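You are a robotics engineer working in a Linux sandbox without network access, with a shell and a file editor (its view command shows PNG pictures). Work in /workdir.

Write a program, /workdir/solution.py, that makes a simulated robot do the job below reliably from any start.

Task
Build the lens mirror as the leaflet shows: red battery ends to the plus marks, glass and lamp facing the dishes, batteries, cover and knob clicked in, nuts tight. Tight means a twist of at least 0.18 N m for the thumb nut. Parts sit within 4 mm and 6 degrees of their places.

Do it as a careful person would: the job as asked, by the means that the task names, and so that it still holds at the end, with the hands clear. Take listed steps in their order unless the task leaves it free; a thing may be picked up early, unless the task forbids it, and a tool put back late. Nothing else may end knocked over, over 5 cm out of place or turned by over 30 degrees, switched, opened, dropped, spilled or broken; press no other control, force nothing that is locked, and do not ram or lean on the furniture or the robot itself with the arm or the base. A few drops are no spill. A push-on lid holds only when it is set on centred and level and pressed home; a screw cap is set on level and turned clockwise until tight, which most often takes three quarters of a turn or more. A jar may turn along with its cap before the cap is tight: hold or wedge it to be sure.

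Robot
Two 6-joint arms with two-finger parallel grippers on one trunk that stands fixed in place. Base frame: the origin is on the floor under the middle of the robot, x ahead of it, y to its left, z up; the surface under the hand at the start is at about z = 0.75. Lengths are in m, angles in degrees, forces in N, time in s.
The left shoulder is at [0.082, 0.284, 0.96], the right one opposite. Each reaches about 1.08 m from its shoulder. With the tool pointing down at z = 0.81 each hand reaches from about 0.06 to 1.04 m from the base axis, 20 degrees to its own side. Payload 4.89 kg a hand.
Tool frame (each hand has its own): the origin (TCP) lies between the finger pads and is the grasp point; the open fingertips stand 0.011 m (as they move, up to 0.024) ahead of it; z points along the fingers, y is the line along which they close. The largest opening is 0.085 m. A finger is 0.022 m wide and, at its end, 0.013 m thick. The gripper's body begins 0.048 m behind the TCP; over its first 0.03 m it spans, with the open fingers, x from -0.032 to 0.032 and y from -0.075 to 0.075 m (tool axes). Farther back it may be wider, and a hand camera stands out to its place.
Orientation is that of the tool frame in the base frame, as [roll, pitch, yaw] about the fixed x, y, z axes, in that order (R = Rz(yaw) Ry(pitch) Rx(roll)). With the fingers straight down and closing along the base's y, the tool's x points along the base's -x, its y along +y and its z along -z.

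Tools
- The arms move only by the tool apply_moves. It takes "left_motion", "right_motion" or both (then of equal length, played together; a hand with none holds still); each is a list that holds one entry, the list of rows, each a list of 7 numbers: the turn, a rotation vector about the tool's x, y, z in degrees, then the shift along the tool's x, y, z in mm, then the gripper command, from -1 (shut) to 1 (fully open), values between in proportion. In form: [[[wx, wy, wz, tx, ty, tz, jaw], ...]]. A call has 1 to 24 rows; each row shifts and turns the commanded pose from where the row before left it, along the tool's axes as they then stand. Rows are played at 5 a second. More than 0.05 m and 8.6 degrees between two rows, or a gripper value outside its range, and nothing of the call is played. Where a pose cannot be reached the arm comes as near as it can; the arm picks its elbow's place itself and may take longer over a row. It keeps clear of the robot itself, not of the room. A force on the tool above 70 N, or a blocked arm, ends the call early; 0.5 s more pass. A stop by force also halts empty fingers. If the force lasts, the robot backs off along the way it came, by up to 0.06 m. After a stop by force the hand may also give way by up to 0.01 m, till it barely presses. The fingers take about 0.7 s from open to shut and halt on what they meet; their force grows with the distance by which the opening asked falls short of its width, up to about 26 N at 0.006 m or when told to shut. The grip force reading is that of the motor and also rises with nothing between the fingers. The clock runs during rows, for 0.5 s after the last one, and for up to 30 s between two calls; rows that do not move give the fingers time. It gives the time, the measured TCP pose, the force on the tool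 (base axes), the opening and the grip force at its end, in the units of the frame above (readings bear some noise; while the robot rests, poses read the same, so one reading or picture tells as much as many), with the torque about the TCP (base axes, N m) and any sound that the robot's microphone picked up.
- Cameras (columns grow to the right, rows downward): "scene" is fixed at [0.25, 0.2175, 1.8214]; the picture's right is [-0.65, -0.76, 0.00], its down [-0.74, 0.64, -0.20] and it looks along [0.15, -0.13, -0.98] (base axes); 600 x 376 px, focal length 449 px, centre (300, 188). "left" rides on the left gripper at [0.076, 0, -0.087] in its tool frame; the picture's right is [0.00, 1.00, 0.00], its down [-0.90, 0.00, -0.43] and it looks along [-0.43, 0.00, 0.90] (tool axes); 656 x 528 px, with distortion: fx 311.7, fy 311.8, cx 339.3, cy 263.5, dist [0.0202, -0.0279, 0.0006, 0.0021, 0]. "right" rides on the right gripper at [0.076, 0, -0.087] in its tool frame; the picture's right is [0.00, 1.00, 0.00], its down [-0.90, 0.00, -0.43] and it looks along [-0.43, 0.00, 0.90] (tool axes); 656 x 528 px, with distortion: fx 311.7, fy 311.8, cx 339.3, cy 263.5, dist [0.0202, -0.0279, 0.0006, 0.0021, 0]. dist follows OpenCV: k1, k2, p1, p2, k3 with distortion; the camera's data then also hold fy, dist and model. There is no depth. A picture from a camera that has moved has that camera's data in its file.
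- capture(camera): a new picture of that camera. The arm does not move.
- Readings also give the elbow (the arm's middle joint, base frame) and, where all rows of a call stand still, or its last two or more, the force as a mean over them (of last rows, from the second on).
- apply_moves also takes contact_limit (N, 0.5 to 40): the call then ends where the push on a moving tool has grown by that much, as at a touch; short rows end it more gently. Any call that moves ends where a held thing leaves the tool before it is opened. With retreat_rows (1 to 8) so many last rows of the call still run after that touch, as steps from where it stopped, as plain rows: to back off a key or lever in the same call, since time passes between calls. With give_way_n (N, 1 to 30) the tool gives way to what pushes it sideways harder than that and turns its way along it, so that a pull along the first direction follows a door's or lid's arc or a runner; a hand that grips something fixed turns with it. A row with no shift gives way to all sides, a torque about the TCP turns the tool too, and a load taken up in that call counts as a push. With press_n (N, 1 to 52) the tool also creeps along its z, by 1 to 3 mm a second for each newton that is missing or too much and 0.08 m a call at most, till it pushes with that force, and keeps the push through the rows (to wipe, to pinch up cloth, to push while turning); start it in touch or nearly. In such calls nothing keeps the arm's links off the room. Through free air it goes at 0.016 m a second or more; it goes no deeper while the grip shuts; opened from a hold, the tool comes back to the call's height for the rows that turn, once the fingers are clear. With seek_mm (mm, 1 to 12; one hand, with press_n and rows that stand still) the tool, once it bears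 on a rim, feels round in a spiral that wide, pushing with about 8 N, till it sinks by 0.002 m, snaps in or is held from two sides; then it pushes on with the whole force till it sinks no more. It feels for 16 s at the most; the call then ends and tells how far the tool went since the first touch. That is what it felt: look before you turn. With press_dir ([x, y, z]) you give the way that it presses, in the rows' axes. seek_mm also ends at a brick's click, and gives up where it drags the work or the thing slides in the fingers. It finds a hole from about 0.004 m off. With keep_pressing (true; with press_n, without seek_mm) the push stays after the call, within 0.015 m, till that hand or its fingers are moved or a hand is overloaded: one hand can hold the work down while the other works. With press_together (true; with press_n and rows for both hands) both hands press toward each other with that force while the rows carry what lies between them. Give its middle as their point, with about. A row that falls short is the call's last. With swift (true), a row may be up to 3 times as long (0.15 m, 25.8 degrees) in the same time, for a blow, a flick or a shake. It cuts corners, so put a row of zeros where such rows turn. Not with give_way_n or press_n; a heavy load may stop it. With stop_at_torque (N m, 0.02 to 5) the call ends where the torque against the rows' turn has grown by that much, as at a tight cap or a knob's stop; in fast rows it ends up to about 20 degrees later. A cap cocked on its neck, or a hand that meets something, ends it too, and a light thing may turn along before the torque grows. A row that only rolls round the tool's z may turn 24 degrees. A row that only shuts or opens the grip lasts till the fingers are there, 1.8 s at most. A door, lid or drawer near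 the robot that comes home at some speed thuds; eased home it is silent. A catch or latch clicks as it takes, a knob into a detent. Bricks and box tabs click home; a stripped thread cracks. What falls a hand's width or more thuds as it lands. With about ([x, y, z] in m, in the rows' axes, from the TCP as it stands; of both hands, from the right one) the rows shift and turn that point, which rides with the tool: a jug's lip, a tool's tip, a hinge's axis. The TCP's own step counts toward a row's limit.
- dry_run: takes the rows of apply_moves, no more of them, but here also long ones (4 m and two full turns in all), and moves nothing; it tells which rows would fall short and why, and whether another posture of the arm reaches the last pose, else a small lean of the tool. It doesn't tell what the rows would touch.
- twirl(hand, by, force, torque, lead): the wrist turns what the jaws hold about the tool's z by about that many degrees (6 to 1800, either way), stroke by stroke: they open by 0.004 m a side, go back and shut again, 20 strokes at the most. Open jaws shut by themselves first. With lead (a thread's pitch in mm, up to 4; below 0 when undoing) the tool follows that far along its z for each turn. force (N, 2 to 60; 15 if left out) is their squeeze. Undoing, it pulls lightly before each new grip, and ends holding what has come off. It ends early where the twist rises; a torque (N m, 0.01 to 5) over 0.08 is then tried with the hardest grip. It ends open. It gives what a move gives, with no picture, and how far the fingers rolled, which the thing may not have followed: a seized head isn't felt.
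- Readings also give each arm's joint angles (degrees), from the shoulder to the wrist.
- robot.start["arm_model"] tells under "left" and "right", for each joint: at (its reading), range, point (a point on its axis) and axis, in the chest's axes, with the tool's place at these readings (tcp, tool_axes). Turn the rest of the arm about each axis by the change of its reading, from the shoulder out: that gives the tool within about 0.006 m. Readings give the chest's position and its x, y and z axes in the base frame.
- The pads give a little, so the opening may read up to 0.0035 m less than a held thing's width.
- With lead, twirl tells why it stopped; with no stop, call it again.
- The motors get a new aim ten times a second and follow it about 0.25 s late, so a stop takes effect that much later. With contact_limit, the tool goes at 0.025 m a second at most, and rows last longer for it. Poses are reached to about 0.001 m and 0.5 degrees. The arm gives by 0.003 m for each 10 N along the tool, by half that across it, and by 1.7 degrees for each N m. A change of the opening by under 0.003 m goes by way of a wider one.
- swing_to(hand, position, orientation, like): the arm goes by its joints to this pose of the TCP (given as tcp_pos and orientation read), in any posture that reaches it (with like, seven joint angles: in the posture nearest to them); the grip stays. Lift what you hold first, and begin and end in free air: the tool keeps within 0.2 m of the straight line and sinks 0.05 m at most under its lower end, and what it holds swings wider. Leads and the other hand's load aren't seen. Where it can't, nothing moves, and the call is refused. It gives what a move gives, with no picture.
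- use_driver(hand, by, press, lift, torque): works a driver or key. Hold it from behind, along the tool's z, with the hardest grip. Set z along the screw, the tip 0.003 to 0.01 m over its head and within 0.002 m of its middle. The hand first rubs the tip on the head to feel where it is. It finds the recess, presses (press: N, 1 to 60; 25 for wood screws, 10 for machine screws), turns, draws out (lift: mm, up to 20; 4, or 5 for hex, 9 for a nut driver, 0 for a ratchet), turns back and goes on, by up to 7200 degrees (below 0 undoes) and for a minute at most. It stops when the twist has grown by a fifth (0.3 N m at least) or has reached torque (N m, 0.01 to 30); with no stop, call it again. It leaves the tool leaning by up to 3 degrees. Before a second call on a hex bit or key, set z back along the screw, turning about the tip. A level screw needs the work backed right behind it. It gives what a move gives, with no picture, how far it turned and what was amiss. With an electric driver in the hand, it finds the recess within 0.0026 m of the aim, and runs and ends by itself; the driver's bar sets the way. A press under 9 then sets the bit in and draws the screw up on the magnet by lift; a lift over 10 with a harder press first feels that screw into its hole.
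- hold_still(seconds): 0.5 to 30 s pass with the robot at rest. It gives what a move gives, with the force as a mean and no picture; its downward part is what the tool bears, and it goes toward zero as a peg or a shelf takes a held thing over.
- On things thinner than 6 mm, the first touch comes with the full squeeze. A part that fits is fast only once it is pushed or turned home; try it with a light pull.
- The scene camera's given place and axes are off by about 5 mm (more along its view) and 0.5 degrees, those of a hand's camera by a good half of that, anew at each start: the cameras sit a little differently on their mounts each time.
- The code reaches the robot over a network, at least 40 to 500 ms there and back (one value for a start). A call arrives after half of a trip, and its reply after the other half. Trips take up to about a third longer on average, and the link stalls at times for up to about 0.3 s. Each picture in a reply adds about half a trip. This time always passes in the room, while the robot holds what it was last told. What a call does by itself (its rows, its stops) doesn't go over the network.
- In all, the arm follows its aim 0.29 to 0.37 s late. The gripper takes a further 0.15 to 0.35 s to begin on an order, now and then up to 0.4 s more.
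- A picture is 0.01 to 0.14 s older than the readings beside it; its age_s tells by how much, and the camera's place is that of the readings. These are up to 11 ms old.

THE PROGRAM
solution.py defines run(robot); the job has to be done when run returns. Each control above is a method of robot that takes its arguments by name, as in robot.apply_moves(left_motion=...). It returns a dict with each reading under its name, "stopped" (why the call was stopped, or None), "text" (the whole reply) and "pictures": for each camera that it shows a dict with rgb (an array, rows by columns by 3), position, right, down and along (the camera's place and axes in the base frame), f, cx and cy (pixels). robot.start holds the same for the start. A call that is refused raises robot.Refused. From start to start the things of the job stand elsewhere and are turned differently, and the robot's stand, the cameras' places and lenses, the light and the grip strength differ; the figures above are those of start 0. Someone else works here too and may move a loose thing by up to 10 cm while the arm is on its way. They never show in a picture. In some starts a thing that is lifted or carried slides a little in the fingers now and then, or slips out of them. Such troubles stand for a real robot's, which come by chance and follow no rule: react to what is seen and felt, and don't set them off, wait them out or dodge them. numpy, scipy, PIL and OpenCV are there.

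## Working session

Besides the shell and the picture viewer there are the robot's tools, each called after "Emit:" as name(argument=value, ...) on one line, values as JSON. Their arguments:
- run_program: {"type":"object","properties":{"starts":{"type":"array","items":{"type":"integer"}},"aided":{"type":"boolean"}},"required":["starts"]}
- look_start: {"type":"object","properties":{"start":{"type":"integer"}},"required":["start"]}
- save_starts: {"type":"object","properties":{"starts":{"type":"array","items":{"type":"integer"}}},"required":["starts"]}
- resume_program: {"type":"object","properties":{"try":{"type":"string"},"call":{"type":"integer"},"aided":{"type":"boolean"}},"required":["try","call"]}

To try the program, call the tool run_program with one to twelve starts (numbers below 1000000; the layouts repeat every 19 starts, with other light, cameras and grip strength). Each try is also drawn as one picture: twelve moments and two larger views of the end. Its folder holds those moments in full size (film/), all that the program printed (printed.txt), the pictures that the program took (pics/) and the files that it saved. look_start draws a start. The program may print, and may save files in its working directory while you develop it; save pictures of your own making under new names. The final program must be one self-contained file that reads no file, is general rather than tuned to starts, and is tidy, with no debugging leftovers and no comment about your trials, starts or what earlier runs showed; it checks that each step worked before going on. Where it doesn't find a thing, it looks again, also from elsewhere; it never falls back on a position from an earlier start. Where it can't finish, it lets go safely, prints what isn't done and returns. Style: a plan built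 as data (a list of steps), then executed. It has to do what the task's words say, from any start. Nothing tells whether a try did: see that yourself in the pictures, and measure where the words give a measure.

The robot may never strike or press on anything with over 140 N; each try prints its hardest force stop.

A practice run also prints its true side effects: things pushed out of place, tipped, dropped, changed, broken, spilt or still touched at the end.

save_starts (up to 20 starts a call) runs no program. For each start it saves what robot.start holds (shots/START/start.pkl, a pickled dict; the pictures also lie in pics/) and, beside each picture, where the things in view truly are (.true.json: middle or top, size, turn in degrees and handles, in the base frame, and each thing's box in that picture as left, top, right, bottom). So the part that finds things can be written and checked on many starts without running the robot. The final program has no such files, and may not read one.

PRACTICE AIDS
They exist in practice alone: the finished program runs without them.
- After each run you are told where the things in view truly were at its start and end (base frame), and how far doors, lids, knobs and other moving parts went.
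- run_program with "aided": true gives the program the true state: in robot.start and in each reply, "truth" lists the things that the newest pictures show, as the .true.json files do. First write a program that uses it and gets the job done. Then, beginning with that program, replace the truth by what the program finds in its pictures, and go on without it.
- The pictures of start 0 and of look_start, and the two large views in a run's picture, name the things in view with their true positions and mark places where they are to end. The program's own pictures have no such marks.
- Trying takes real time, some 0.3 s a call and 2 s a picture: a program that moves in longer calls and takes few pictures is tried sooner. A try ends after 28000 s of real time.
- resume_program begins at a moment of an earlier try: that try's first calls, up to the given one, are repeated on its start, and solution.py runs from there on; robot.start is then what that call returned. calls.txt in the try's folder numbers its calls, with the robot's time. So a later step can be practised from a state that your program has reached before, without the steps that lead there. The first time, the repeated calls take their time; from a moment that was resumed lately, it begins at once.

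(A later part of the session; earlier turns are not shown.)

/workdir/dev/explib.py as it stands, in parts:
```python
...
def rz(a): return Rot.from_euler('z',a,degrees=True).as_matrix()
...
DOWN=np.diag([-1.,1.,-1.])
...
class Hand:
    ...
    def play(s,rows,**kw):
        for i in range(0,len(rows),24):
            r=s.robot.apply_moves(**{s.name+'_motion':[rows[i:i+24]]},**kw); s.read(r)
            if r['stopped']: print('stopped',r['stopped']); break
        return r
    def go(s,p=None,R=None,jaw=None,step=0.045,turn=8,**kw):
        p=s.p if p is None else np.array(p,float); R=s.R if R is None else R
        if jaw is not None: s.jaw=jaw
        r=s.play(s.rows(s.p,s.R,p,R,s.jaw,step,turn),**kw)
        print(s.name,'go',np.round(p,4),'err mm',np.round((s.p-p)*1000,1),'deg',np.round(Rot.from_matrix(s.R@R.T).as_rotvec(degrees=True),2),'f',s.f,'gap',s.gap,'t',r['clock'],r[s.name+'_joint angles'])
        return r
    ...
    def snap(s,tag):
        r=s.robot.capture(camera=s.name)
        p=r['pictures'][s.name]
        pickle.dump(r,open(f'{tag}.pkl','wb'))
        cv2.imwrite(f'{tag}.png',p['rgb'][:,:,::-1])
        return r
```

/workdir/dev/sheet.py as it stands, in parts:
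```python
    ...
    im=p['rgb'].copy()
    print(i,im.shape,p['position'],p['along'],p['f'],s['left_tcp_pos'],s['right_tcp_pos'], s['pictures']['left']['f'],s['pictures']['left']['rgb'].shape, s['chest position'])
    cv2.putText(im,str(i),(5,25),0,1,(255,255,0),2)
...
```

View /workdir/tmp/a.png

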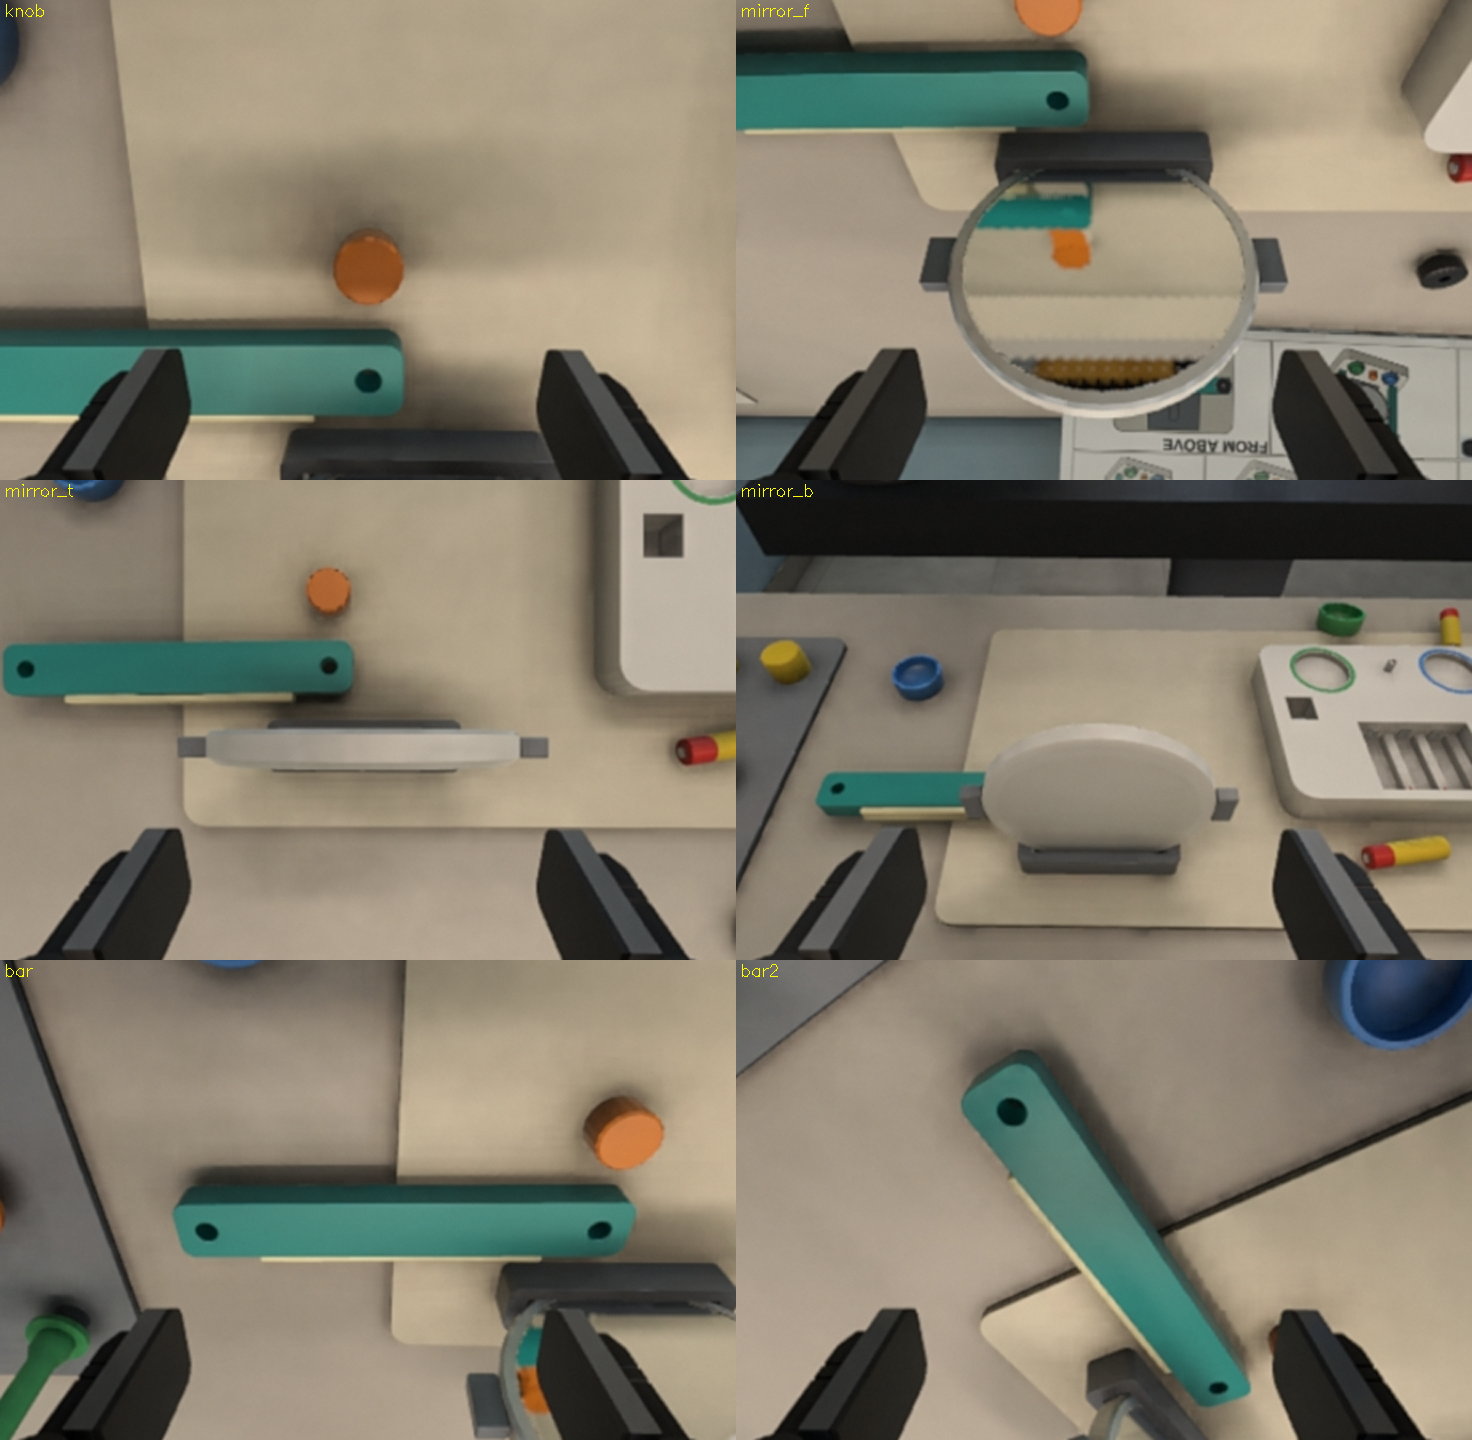

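View /workdir/tmp/b.png

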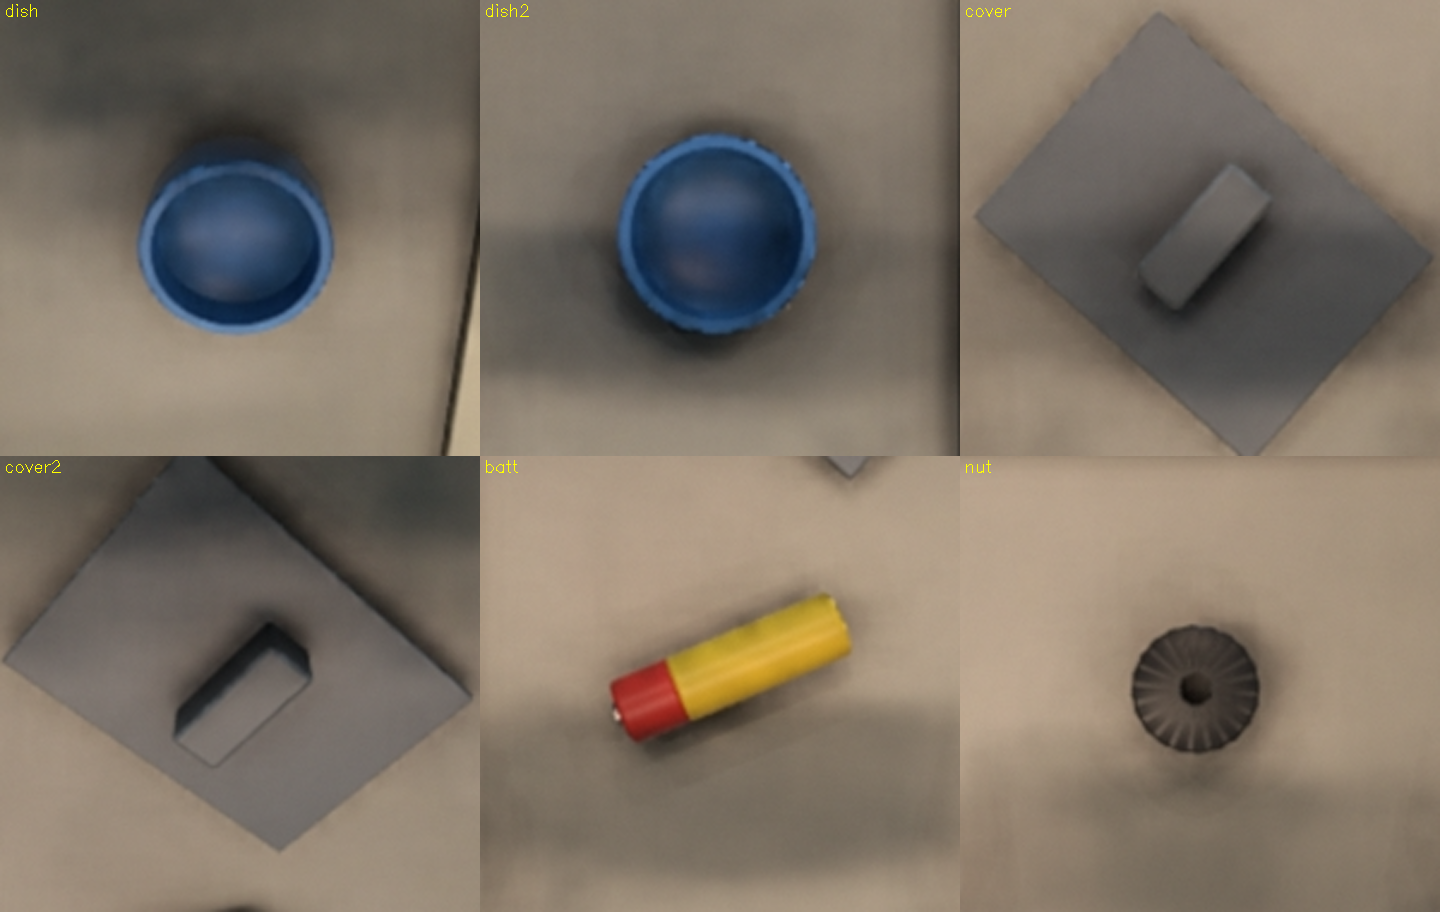

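View /workdir/tmp/c.png

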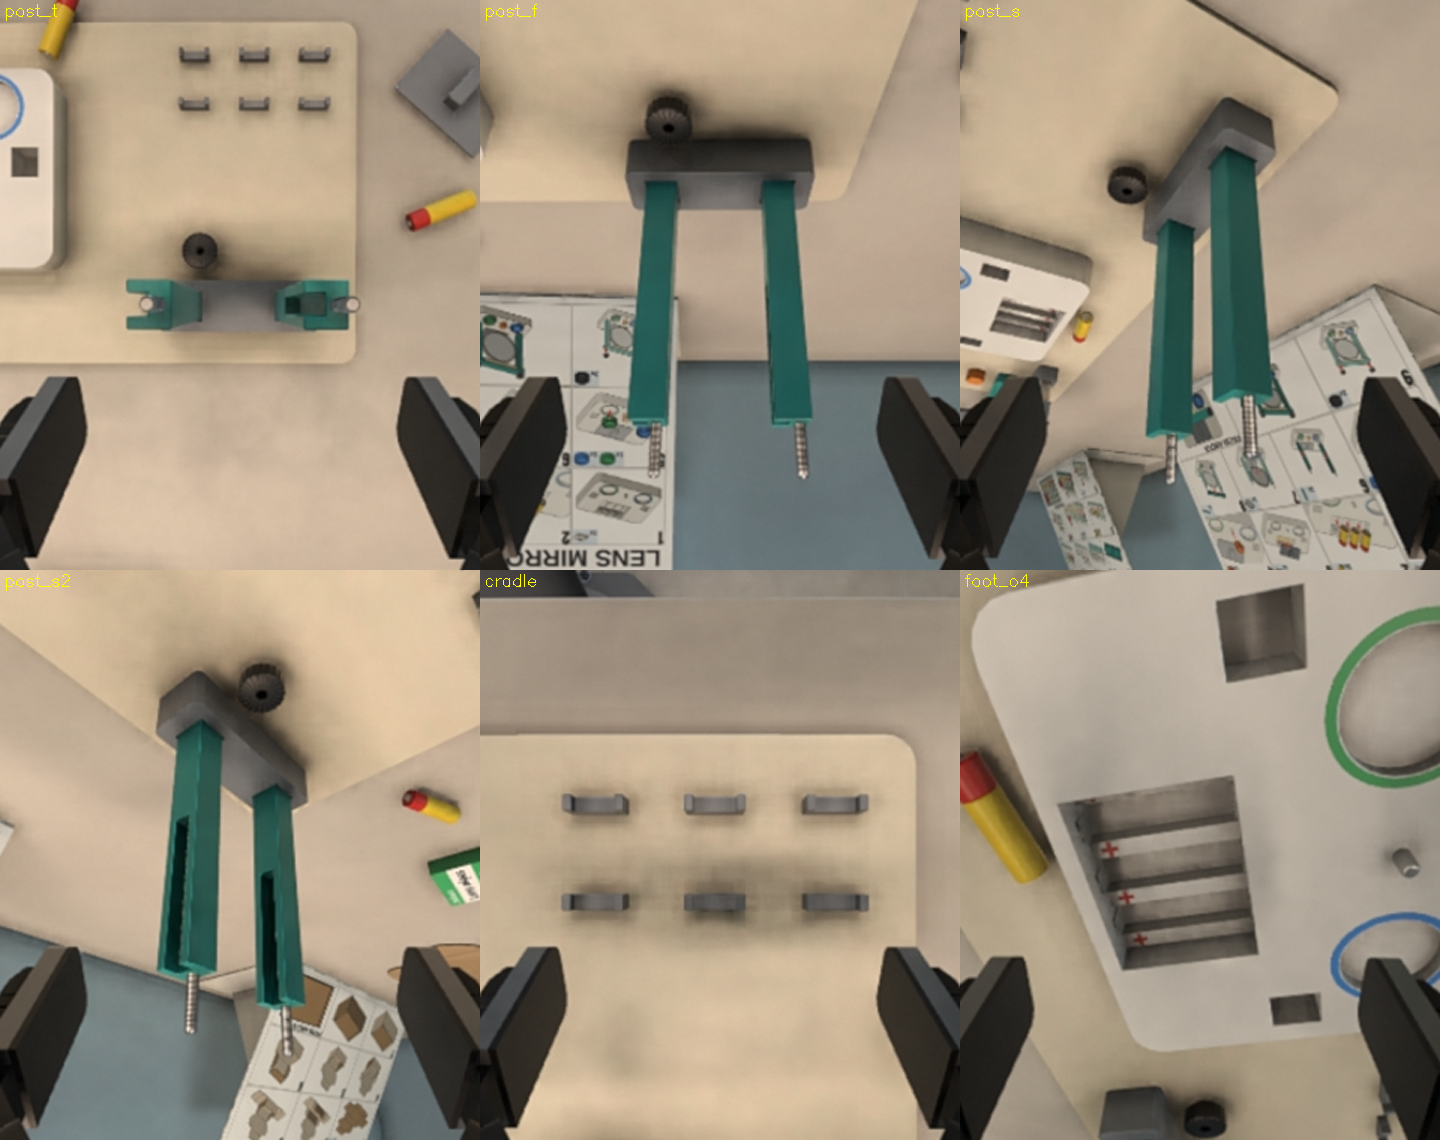

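```bash
cd /workdir; cat > dev/vis0.py <<'E'
import numpy as np, cv2, pickle
from scipy.spatial.transform import Rotation as Rot
from scipy.optimize import least_squares
from scipy import ndimage as ndi
class View:
    def __init__(s,p,delta=None):
        s.rgb=np.asarray(p['rgb']); s.p0=np.array(p['position'],float)
        R=np.array([p['right'],p['down'],p['along']],float).T
        s.R0=Rot.from_matrix(R).as_matrix()
        s.f=np.array([p['f'],p.get('fy',p['f'])]); s.c=np.array([p['cx'],p['cy']]); s.dist=np.array(p.get('dist',np.zeros(5)),float)
        s.set(np.zeros(6) if delta is None else delta)
    def set(s,d):
        s.p=s.p0+s.R0@d[:3]; s.R=s.R0@Rot.from_rotvec(d[3:6]).as_matrix()
    def proj(s,P):
        q=(np.asarray(P,float)-s.p)@s.R
        x,y=q[...,0]/q[...,2],q[...,1]/q[...,2]
        k1,k2,p1,p2,k3=s.dist; r=x*x+y*y; g=1+r*(k1+r*(k2+r*k3))
        return np.stack([x*g+2*p1*x*y+p2*(r+2*x*x),y*g+p1*(r+2*y*y)+2*p2*x*y],-1)*s.f+s.c
    def ray(s,uv):
        uv=np.asarray(uv,float)
        K=np.array([[s.f[0],0,s.c[0]],[0,s.f[1],s.c[1]],[0,0,1]])
        n=cv2.undistortPoints(uv.reshape(-1,1,2),K,s.dist).reshape(uv.shape)
        return np.concatenate([n,np.ones(n.shape[:-1]+(1,))],-1)@s.R.T
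    def onz(s,uv,z):
        d=s.ray(uv); return s.p+d*((z-s.p[2])/d[...,2])[...,None]
    def rect(s,o,ex,ey,w,h,res):
        u,v=np.meshgrid(np.arange(-w,w,res),np.arange(-h,h,res))
        P=np.array(o)+u[...,None]*np.array(ex)+v[...,None]*np.array(ey)
        uv=s.proj(P).astype(np.float32)
        return cv2.remap(s.rgb,uv[...,0],uv[...,1],cv2.INTER_CUBIC)
def load(f,delta=None):
    r=pickle.load(open(f,'rb')); return View(list(r['pictures'].values())[0],delta)
def grid(im,w,h,res,step=0.01):
    im=np.ascontiguousarray(im)
    for a in np.arange(-np.floor(w/step),np.floor(w/step)+1)*step:
        x=int(round((a+w)/res)); cv2.line(im,(x,0),(x,8),(255,0,255),1); cv2.putText(im,f'{a*1000:.0f}',(x-10,20),0,0.35,(255,0,255),1)
        for b in np.arange(-np.floor(h/step),np.floor(h/step)+1)*step:
            y=int(round((b+h)/res))
            if y<im.shape[0] and x<im.shape[1]: cv2.circle(im,(x,y),1,(255,0,255),-1)
    for b in np.arange(-np.floor(h/step),np.floor(h/step)+1)*step:
        y=int(round((b+h)/res)); cv2.putText(im,f'{b*1000:.0f}',(0,y+4),0,0.35,(255,0,255),1)
    return im
E
cat > dev/calib0.py <<'E'
import sys; sys.path.insert(0,'dev')
from vis0 import *
d='runs/004_start0/'
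names=['foot_top','foot_bay','foot_front','foot_o1','foot_o2','foot_o3','foot_o4','mirror_b']
V=[load(d+n+'.pkl') for n in names]
# params: delta6, foot x,y,z,yaw, geometry
G=dict(ring_u=-0.042,ring_v=0.048,ro=0.0235,sock_u=-0.004,sock_v=0.072,sh_u=0.0105,sh_v=0.0095,bay0=0.008,bay1=0.062,bayv=0.037)
keys=list(G)
def model(g):
    P=[];N=[];ch=[]
    for sg in(1,-1):
        a=np.linspace(0,2*np.pi,48,endpoint=False); n=np.c_[np.cos(a),np.sin(a),0*a]
        P.append(np.array([g['ring_u'],sg*g['ring_v'],0])+n*g['ro']);N.append(n);ch+= [0]*48
    def rect(u0,u1,v0,v1,k):
        t=np.linspace(.15,.85,k)
        for (a,b,n) in(((u0,v0),(u0,v1),(-1,0,0)),((u1,v0),(u1,v1),(1,0,0)),((u0,v0),(u1,v0),(0,-1,0)),((u0,v1),(u1,v1),(0,1,0))):
            P.append(np.c_[np.outer(1-t,a)+np.outer(t,b),0*t]);N.append(np.tile(n,(k,1)));ch.extend([1]*k)
    for sg in(1,-1): rect(g['sock_u']-g['sh_u'],g['sock_u']+g['sh_u'],sg*g['sock_v']-g['sh_v'],sg*g['sock_v']+g['sh_v'],8)
    rect(g['bay0'],g['bay1'],-g['bayv'],g['bayv'],20)
    return np.vstack(P),np.vstack(N),np.array(ch)
x=np.r_[np.zeros(6),0.423,0.029,0.782,0,[G[k] for k in keys]]
def world(x):
    P,N,ch=model(dict(zip(keys,x[10:]))); R=Rot.from_euler('z',x[9]).as_matrix()
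    return P@R.T+x[6:9],N@R.T,ch
for it,rng in enumerate((12,8,5,3,2,2,2)):
    P,N,ch=world(x); obs=[]
    for v in V:
        v.set(x[:6]); uv=v.proj(P); T=np.cross(N,[0,0,1]); t=v.proj(P+T*1e-4)-uv; n=np.c_[t[:,1],-t[:,0]]; n/=np.linalg.norm(n,axis=1)[:,None]
        n*=np.sign(np.sum(n*(v.proj(P+N*1e-4)-uv),1))[:,None]
        s=np.arange(-rng-1,rng+1.01,0.25); Q=(uv[:,None]+s[None,:,None]*n[:,None]).astype(np.float32)
        im=v.rgb.astype(np.float32); pr=cv2.remap(im[...,0],Q[...,0],Q[...,1],cv2.INTER_CUBIC)
        g=ndi.gaussian_filter1d(pr,2,axis=1,order=1)*4
        k=np.argmax(g[:,4:-4],1)+4; i=np.arange(len(k)); a,b,c=g[i,k-1],g[i,k],g[i,k+1]
        off=s[k]+0.25*np.clip(0.5*(a-c)/(a-2*b+c-1e-9),-1,1)
        ok=(b>8)&(uv[:,0]>40)&(uv[:,0]<600)&(uv[:,1]>20)&(uv[:,1]<500)&(pr.min(1)>25)&~((uv[:,1]>310)&((uv[:,0]<235)|(uv[:,0]>440)))
        obs.append((ok,uv+off[:,None]*n,n))
    def res(x):
        P,N,ch=world(x); out=[]
        for v,(ok,q,n) in zip(V,obs):
            v.set(x[:6]); out.append(np.sum((v.proj(P[ok])-q[ok])*n[ok],1))
        return np.r_[np.concatenate(out),(x[10]+0.042)*1e5]
    r=least_squares(res,x,loss='cauchy',f_scale=max(0.3,rng/6),x_scale=1e-3); x=r.x
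    print(it,len(r.fun),np.median(abs(r.fun)),np.round(x[:3]*1e3,2),np.round(np.degrees(x[3:6]),2),np.round(x[6:9],5),np.degrees(x[9]))
print({k:round(v*1e3,2) for k,v in zip(keys,x[10:])})
k=0
for n,(ok,q,nn) in zip(names,obs):
    e=r.fun[k:k+ok.sum()];k+=ok.sum(); print(n,ok.sum(),np.round(np.median(abs(e)),3), np.round(np.linalg.lstsq(nn[ok][abs(e)<1],e[abs(e)<1],rcond=None)[0],2))
np.save('tmp/delta_r.npy',x[:6])
v=V[0]; v.set(x[:6]); im=grid(v.rect([x[6],x[7],x[8]],[0,1,0],[1,0,0],0.1,0.08,0.0002),0.1,0.08,0.0002)
cv2.imwrite('tmp/a.png',im[:,:,::-1])
E
python3 dev/calib0.py
```

```text
0 1815 0.20770746877654522 [ 1.5  -1.77  1.01] [-0.23 -0.2  -0.17] [0.42339 0.0294  0.78312] -0.010203162724503452
1 1807 0.20713181917404663 [ 1.5  -1.78  1.  ] [-0.24 -0.2  -0.17] [0.42338 0.0294  0.78311] -0.013786057452081927
2 1811 0.20404807445114875 [ 1.5  -1.79  1.01] [-0.24 -0.2  -0.17] [0.42338 0.02939 0.78311] -0.013678691883269305
3 1818 0.20347408521868088 [ 1.5  -1.8   1.02] [-0.24 -0.2  -0.17] [0.42338 0.02939 0.78311] -0.012418722165796581
4 1818 0.20006029442816026 [ 1.51 -1.83  1.03] [-0.25 -0.2  -0.17] [0.42337 0.02939 0.7831 ] -0.008906438651260163
5 1818 0.20131145684212237 [ 1.51 -1.83  1.03] [-0.25 -0.2  -0.17] [0.42337 0.02939 0.7831 ] -0.008903432645648312
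6 1818 0.20011911704458415 [ 1.51 -1.82  1.03] [-0.25 -0.2  -0.17] [0.42337 0.02939 0.7831 ] -0.009045535279876808
{'ring_u': np.float64(-42.0), 'ring_v': np.float64(47.99), 'ro': np.float64(23.38), 'sock_u': np.float64(-4.1), 'sock_v': np.float64(71.99), 'sh_u': np.float64(10.31), 'sh_v': np.float64(9.32), 'bay0': np.float64(7.79), 'bay1': np.float64(61.95), 'bayv': np.float64(37.11)}
foot_top 240 0.246 [-0.24 -0.21]
foot_bay 240 0.201 [0.17 0.14]
foot_front 169 0.168 [ 0.16 -0.03]
foot_o1 237 0.351 [-0.54  0.  ]
foot_o2 237 0.254 [ 0.37 -0.01]
foot_o3 240 0.182 [-0.28 -0.03]
foot_o4 221 0.149 [0.04 0.07]
mirror_b 233 0.147 [0.19 0.06]
```

View /workdir/tmp/a.png

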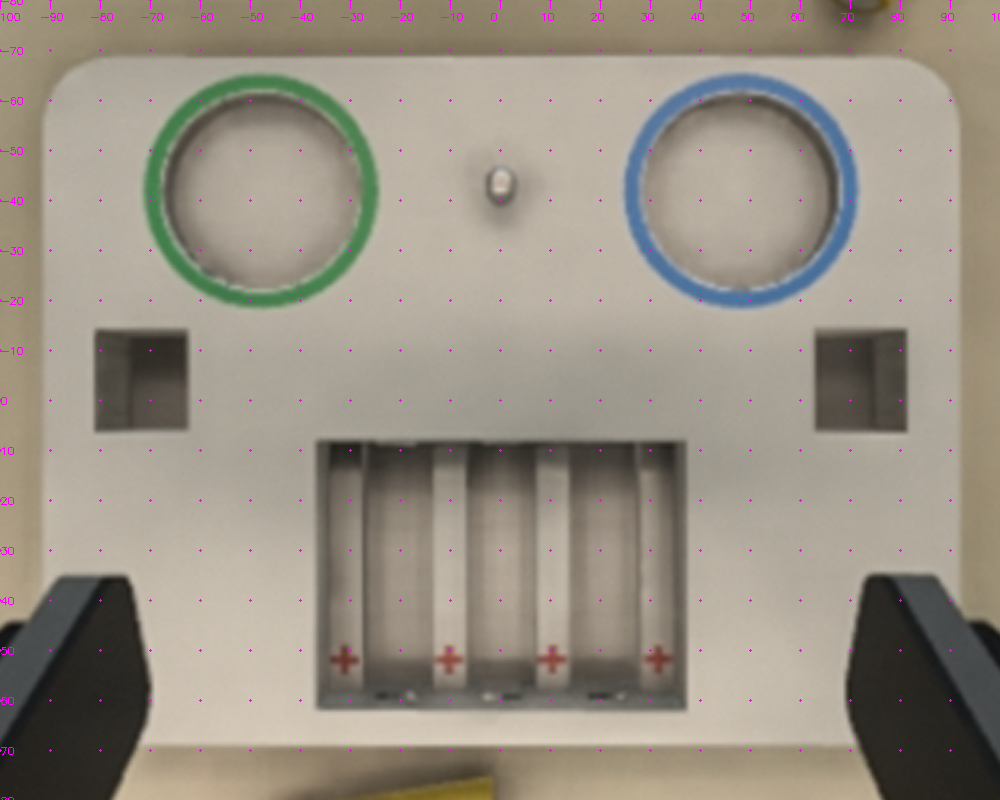

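```bash
cd /workdir; cat > dev/meas1.py <<'E'
import sys; sys.path.insert(0,'dev')
from vis0 import *
d='runs/004_start0/'; D=np.load('tmp/delta_r.npy'); F=np.array([0.42337,0.02939,0.783])
V={n:load(d+n+'.pkl',D) for n in ['foot_top','foot_bay','foot_front','foot_o1','foot_o2','foot_o3','foot_o4','mirror_b','mirror_f','mirror_t','bar','bar2','knob','dish','dish2']}
# plus marks
for y in (-0.032,-0.0107,0.0107,0.032):
    A=[];b=[]
    for n in ['foot_top','foot_bay','foot_o1','foot_o2','foot_o3']:
        v=V[n]; uv=v.proj(F+[0.055,y,-0.013]); im=v.rgb.astype(float); r=im[...,0]-im[...,1]*1.25
        x0,y0=np.round(uv).astype(int); w=np.clip(r[y0-12:y0+13,x0-12:x0+13],0,None)
        c=np.array(ndi.center_of_mass(w))[::-1]+[x0-12,y0-12]; dr=v.ray(c); dr/=np.linalg.norm(dr); M=np.eye(3)-np.outer(dr,dr);A.append(M);b.append(M@v.p)
    print(np.round((np.linalg.lstsq(np.vstack(A),np.concatenate(b),rcond=None)[0]-F)*1e3,2))
out=[]
# far wall of bay, seen from the front
out.append(grid(V['foot_o2'].rect(F+[0.062,0,0],[0,1,0],[0,0,-1],0.05,0.03,0.0002),0.05,0.03,0.0002,0.005))
out.append(grid(V['foot_o4'].rect(F+[0.035,0.0365-0.0365+0.007,0],[1,0,0],[0,0,-1],0.05,0.03,0.0002),0.05,0.03,0.0002,0.005))
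out.append(grid(V['foot_o3'].rect(F+[-0.042,0,0],[0,1,0],[0,0,-1],0.05,0.03,0.0002),0.05,0.03,0.0002,0.005))
out.append(grid(V['foot_o3'].rect(F+[-0.0615,0.048,0],[0,1,0],[0,0,-1],0.05,0.03,0.0002),0.05,0.03,0.0002,0.005))
out.append(grid(V['foot_bay'].rect(F+[-0.004,0.0813,0],[1,0,0],[0,0,-1],0.05,0.03,0.0002),0.05,0.03,0.0002,0.005))
out.append(grid(V['foot_bay'].rect(F+[0.035,0,-0.0135],[0,1,0],[1,0,0],0.05,0.03,0.0002),0.05,0.03,0.0002,0.005))
cv2.imwrite('tmp/a.png',np.vstack([np.hstack(out[i:i+3]) for i in (0,3)])[:,:,::-1])
M=np.array([0.5184,-0.1826,0.8195])
a=grid(V['mirror_f'].rect(M+[-0.004,0,0],[0,1,0],[0,0,-1],0.08,0.07,0.00025),0.08,0.07,0.00025)
b=grid(V['mirror_t'].rect(M+[0,0,0.011],[0,1,0],[1,0,0],0.1,0.03,0.00025),0.1,0.03,0.00025)
c=grid(V['mirror_t'].rect([0.481,-0.277,0.770],[0,1,0],[1,0,0],0.1,0.04,0.00025),0.1,0.04,0.00025)
cv2.imwrite('tmp/b.png',np.hstack([a[:560],np.vstack([b[:240],c[:320]])])[:,:,::-1])
E
python3 dev/meas1.py
```

```text
[ 55.01 -33.25 -12.63]
[ 54.91 -10.99 -12.44]
[ 54.98  10.98 -12.51]
[ 54.98  33.27 -12.56]
```

View /workdir/tmp/a.png

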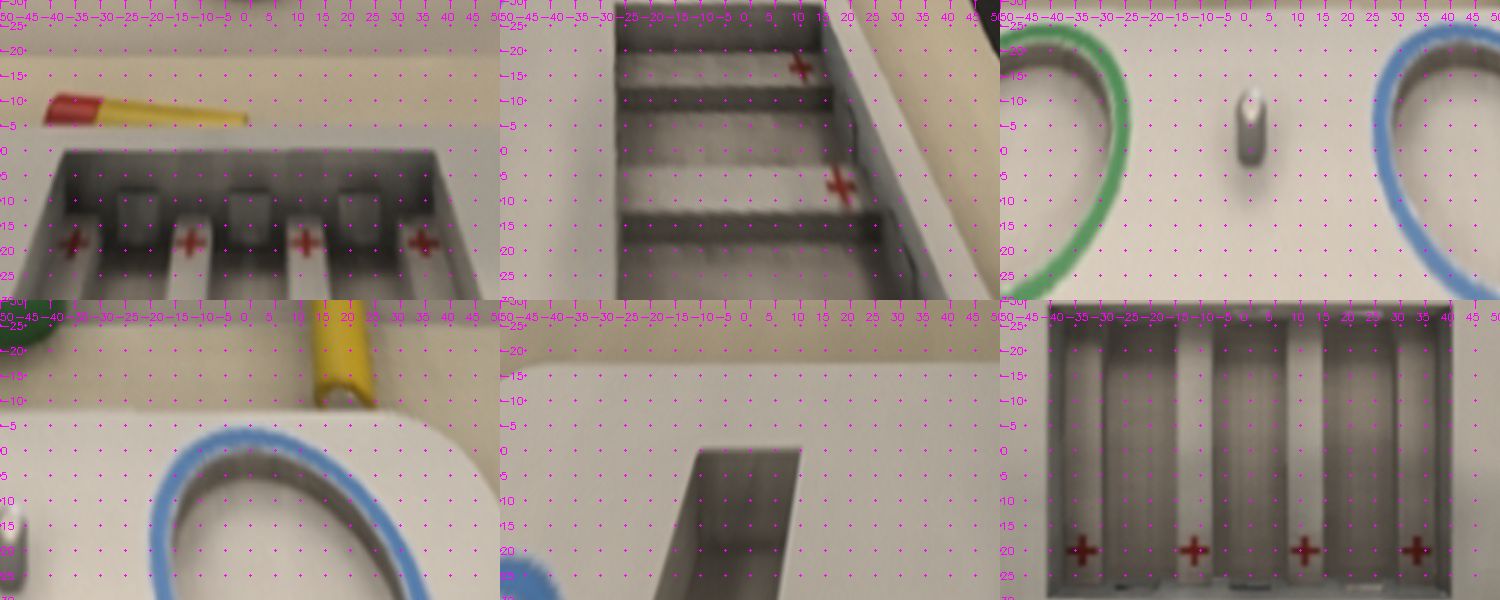

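View /workdir/tmp/b.png

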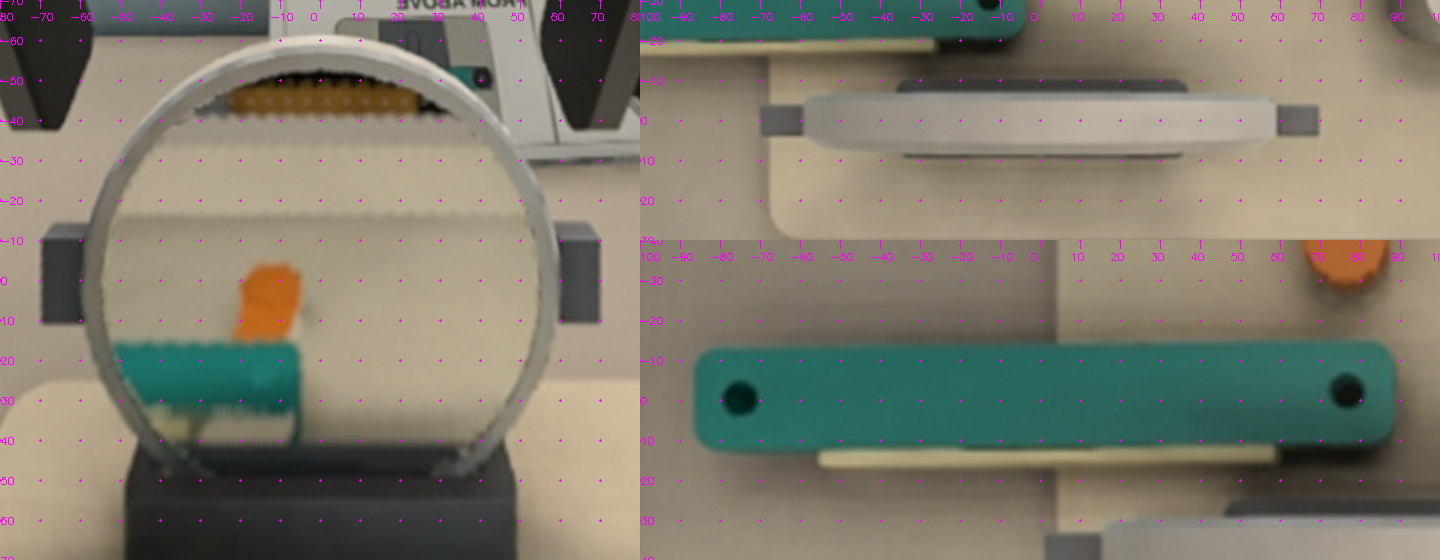

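```bash
cd /workdir; cat >> dev/explib.py <<'E'
def say(tag,r,name):
    keep=[l for l in r['text'].split('\n') if not l.startswith(('left_','right_','chest','left j','right j'))]
    print('  ##',tag,r['stopped'],keep,r[name+'_tcp_pos'],r[name+'_orientation'],'f',r[name+'_ft_force'],'t',r[name+'_ft_torque'],'gap',r[name+'_finger_gap'],r[name+'_gripper_force'])
def jaw(w): return float(np.clip(2*w/0.085-1,-1,1))
def truth(r,name): return [(t['centre'],t['yaw'],t['tilt']) for t in r.get('truth',[]) if t['name']==name]
E
cat > dev/exp3.py <<'E'
def run(robot):
    L=Hand(robot,'left'); H=Hand(robot,'right')
    F=np.array([0.42337,0.02939,0.783])
    H.go([0.45,-0.3,1.05],DOWN)
    L.go([0.42,0.38,1.05],DOWN)
    print('servo test')
    for tgt in ([0.40,0.16,1.0],[0.40,0.16,0.85],[0.38,0.17,0.80]):
        for k in range(5): L.go(tgt,DOWN)
    print('zero rows')
    for k in range(3):
        r=L.play([[0,0,0,0,0,0,1]]*2); say('zero',r,'left')
    print('small steps')
    for k in range(5):
        r=L.play([[0,0,0,0.3,0,0,1]]*1); say('step',r,'left')
    for w in (0.06,0.04,0.025,0.0):
        r=L.play([[0,0,0,0,0,0,jaw(w)]]); L.jaw=jaw(w); say(f'w{w}',r,'left')
        L.snap(f'jaw{int(w*1000)}')
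        r=L.go([0.38,0.17,0.765],DOWN,contact_limit=3); say('touch',r,'left')
        r=robot.hold_still(seconds=0.5); say('hold',r,'left')
        L.go([0.38,0.17,0.80],DOWN)
    # battery at 0.447,0.398 ; red end heading
    B=np.array([0.447,0.398,0.757]); R=rz(-68)@DOWN
    L.go([0.38,0.3,0.85]); L.go(B+[0,0,0.08],R,jaw=jaw(0.035)); L.go(B+[0,0,0.04],R); L.snap('b_pre'); 
    L.go(B+[0,0,0.021],R); L.go(B+[0,0,0.021],R)
    r=L.play([[0,0,0,0,0,0,-1]]); L.jaw=-1; say('grip',r,'left')
    L.go(B+[0,0,0.08]); r=L.snap('b_hand'); print(truth(r,'battery'))
    L.go([0.38,0.3,0.85],DOWN); L.go([0.38,0.1,0.85],DOWN)
    T=F+[0.035,0.0,0]
    L.go(T+[0,0,0.04],DOWN); L.go(T+[0,0,0.04],DOWN); r=L.snap('b_over'); print(truth(r,'battery'))
    r=L.go(T+[0,0,0.005],DOWN,contact_limit=4); say('down',r,'left'); r=L.snap('b_in'); print(truth(r,'battery'))
    for n in (8,15,25,35):
        r=L.play([[0,0,0,0,0,0,-1]]*5,press_n=n); say(f'press{n}',r,'left')
    r=L.snap('b_in2'); print(truth(r,'battery'))
    r=L.play([[0,0,0,0,0,0,jaw(0.02)]]); L.jaw=jaw(0.02); say('open',r,'left')
    L.go(T+[0,0,0.05],DOWN); r=L.snap('b_in3'); print(truth(r,'battery'))
    L.go(jaw=-1)
    r=L.go(T+[0,0,0.005],DOWN,contact_limit=4); say('down',r,'left')
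    for n in (8,15,25,35):
        r=L.play([[0,0,0,0,0,0,-1]]*5,press_n=n); say(f'press{n}',r,'left')
    L.go(T+[0,0,0.05],DOWN,jaw=-1); L.go(jaw=1); r=L.snap('b_in4'); print(truth(r,'battery'), truth(r,'mirror foot'))
E
cat dev/explib.py dev/exp3.py > solution.py
```

```text
(no output)
```

Emit:
run_program(starts=[0], aided=true)

```text
start 0: the program ran to its end; ended at 112 s after 78 calls; force stops 0; side effects: none; picture: runs/005_start0/film.png
truly, at the start (base frame, m): grooved post middle [0.518, 0.284, 0.853], turned -90.0 degrees; lens dish middle [0.368, -0.33, 0.758], turned -101.0 degrees; grooved post middle [0.518, 0.214, 0.853], turned -90.0 degrees; lens dish middle [0.296, 0.026, 0.762], turned 116.0 degrees; round mirror middle [0.518, -0.183, 0.819], turned -90.0 degrees; lamp bar middle [0.481, -0.277, 0.763], turned 91.0 degrees; battery middle [0.447, 0.398, 0.757], turned -158.0 degrees; battery middle [0.31, 0.116, 0.763], turned 71.0 degrees; battery middle [0.517, 0.003, 0.763], turned -171.0 degrees; thumb nut middle [0.616, 0.028, 0.757], turned 40.0 degrees; thumb nut middle [0.478, 0.221, 0.763], turned -144.0 degrees; battery cover middle [0.358, 0.415, 0.758], turned -132.0 degrees; dimmer knob middle [0.44, -0.201, 0.763], turned -171.0 degrees; mirror leaflet middle [0.807, -0.009, 0.883], turned -95.0 degrees; mirror foot middle [0.423, 0.029, 0.775], turned -90.0 degrees; mirror board middle [0.433, 0.029, 0.766], turned -90.0 degrees
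truly, at the end (base frame, m): grooved post middle [0.518, 0.284, 0.853], turned -90.0 degrees; lens dish middle [0.368, -0.33, 0.758], turned -101.0 degrees; grooved post middle [0.518, 0.214, 0.853], turned -90.0 degrees; lens dish middle [0.296, 0.026, 0.762], turned 116.0 degrees; round mirror middle [0.518, -0.183, 0.82], turned -90.0 degrees; lamp bar middle [0.481, -0.277, 0.763], turned 91.0 degrees; battery middle [0.459, 0.029, 0.771], turned -90.0 degrees; battery middle [0.311, 0.116, 0.763], turned 71.0 degrees; battery middle [0.518, 0.003, 0.763], turned -171.0 degrees; thumb nut middle [0.616, 0.028, 0.757], turned 40.0 degrees; thumb nut middle [0.478, 0.221, 0.763], turned -144.0 degrees; battery cover middle [0.358, 0.415, 0.758], turned -132.0 degrees; dimmer knob middle [0.44, -0.201, 0.763], turned -171.0 degrees; mirror foot middle [0.424, 0.029, 0.775], turned -90.0 degrees; mirror board middle [0.433, 0.029, 0.766], turned -90.0 degrees; bottle brush middle [0.428, -0.495, 0.812], turned -90.0 degrees
truly, parts that move: brown mailer right inner wall turns from 90 (shut) to 0 (open) degrees: -0 at the start, -0 to -0 on the way, -0 at the end
] t [0.12, 0.37, 0.01] gap 0.0139 25.3
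[([0.459, 0.029, 0.775], -90.0, 2), ([0.311, 0.116, 0.763], 71.0, 11), ([0.518, 0.003, 0.763], -171.0, 11)]
  ## open None ['clock: 94.8'] [0.4582, 0.0293, 0.795] [180.0, 0.2, -179.9] f [0.1, 0.4, 1.9] t [-0.01, 0.03, 0.0] gap 0.0196 0.1
left go [0.4584 0.0294 0.833 ] err mm [  0.1   0.9 -15.1] deg [ 0.3  0.2 -0.4] f [ 0.6  0.5 -0.2] gap 0.02 t 95.9 [30.5, 24.3, 0.0, 112.7, 136.7, 90.1, 30.1]
[([0.459, 0.029, 0.775], -90.0, 2), ([0.311, 0.116, 0.763], 71.0, 11), ([0.518, 0.003, 0.763], -171.0, 11)]
left go [0.4585 0.0303 0.8179] err mm [ 0.  -0.1  0. ] deg [0. 0. 0.] f [-0.3 -0.4  0.9] gap 0.0001 t 98.1 [30.5, 24.4, 0.0, 112.6, 136.6, 90.1, 30.1]
stopped stopped in row 1 (left hand): the force on the tool changed by as much as was asked; the commanded pose now lies on the row's line, as far along as the tool got
left go [0.4584 0.0294 0.788 ] err mm [-0.1  1.2 17.8] deg [ 0.  -0.1  0.1] f [ 0.3  0.8 -0.5] gap 0.0001 t 100.0 [30.5, 25.5, 0.0, 113.5, 139.1, 90.0, 30.5]
  ## down stopped in row 1 (left hand): the force on the tool changed by as much as was asked; the commanded pose now lies on the row's line, as far along as the tool got ['clock: 100.0', "stopped in row 1 (left hand): the force on the tool changed by as much as was asked; the commanded pose now lies on the row's line, as far along as the tool got"] [0.4583, 0.0306, 0.8058] [-180.0, 0.1, -179.9] f [0.3, 0.8, -0.5] t [0.02, 0.02, 0.0] gap 0.0001 21.0
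  ## press8 None ['clock: 101.9', 'heard: snap'] [0.4584, 0.03, 0.8014] [-179.9, 0.2, -179.9] f [-0.6, 1.8, 6.0] t [0.0, -0.02, -0.01] gap 0.0001 15.4
  ## press15 None ['clock: 103.8'] [0.4584, 0.0299, 0.801] [-179.8, 0.3, -179.9] f [-1.4, 1.0, 14.7] t [0.0, 0.07, 0.01] gap 0.0001 16.6
  ## press25 None ['clock: 105.8'] [0.4586, 0.0296, 0.801] [-179.8, 0.3, -179.9] f [-3.6, 2.0, 26.0] t [0.03, 0.17, 0.03] gap 0.0001 15.9
  ## press35 None ['clock: 107.8'] [0.4588, 0.0293, 0.8008] [-179.8, 0.3, -179.9] f [-6.3, 4.4, 36.7] t [0.1, 0.25, 0.03] gap 0.0001 15.8
left go [0.4584 0.0294 0.833 ] err mm [ -0.6   0.2 -14.4] deg [ 0.2  0.2 -0.4] f [ 0.2 -0.3  0.5] gap 0.0001 t 109.0 [30.6, 24.2, 0.0, 112.7, 136.7, 90.1, 30.2]
left go [0.4578 0.0296 0.8186] err mm [0.2 0.  0.3] deg [-0.  -0.   0.1] f [-0.3  0.2 -0.5] gap 0.0852 t 111.2 [30.6, 24.2, 0.0, 112.6, 136.6, 90.1, 30.2]
[([0.459, 0.029, 0.771], -90.0, 14), ([0.311, 0.116, 0.763], 71.0, 11), ([0.518, 0.003, 0.763], -171.0, 11)] [([0.424, 0.029, 0.775], -90.0, 0)]
```

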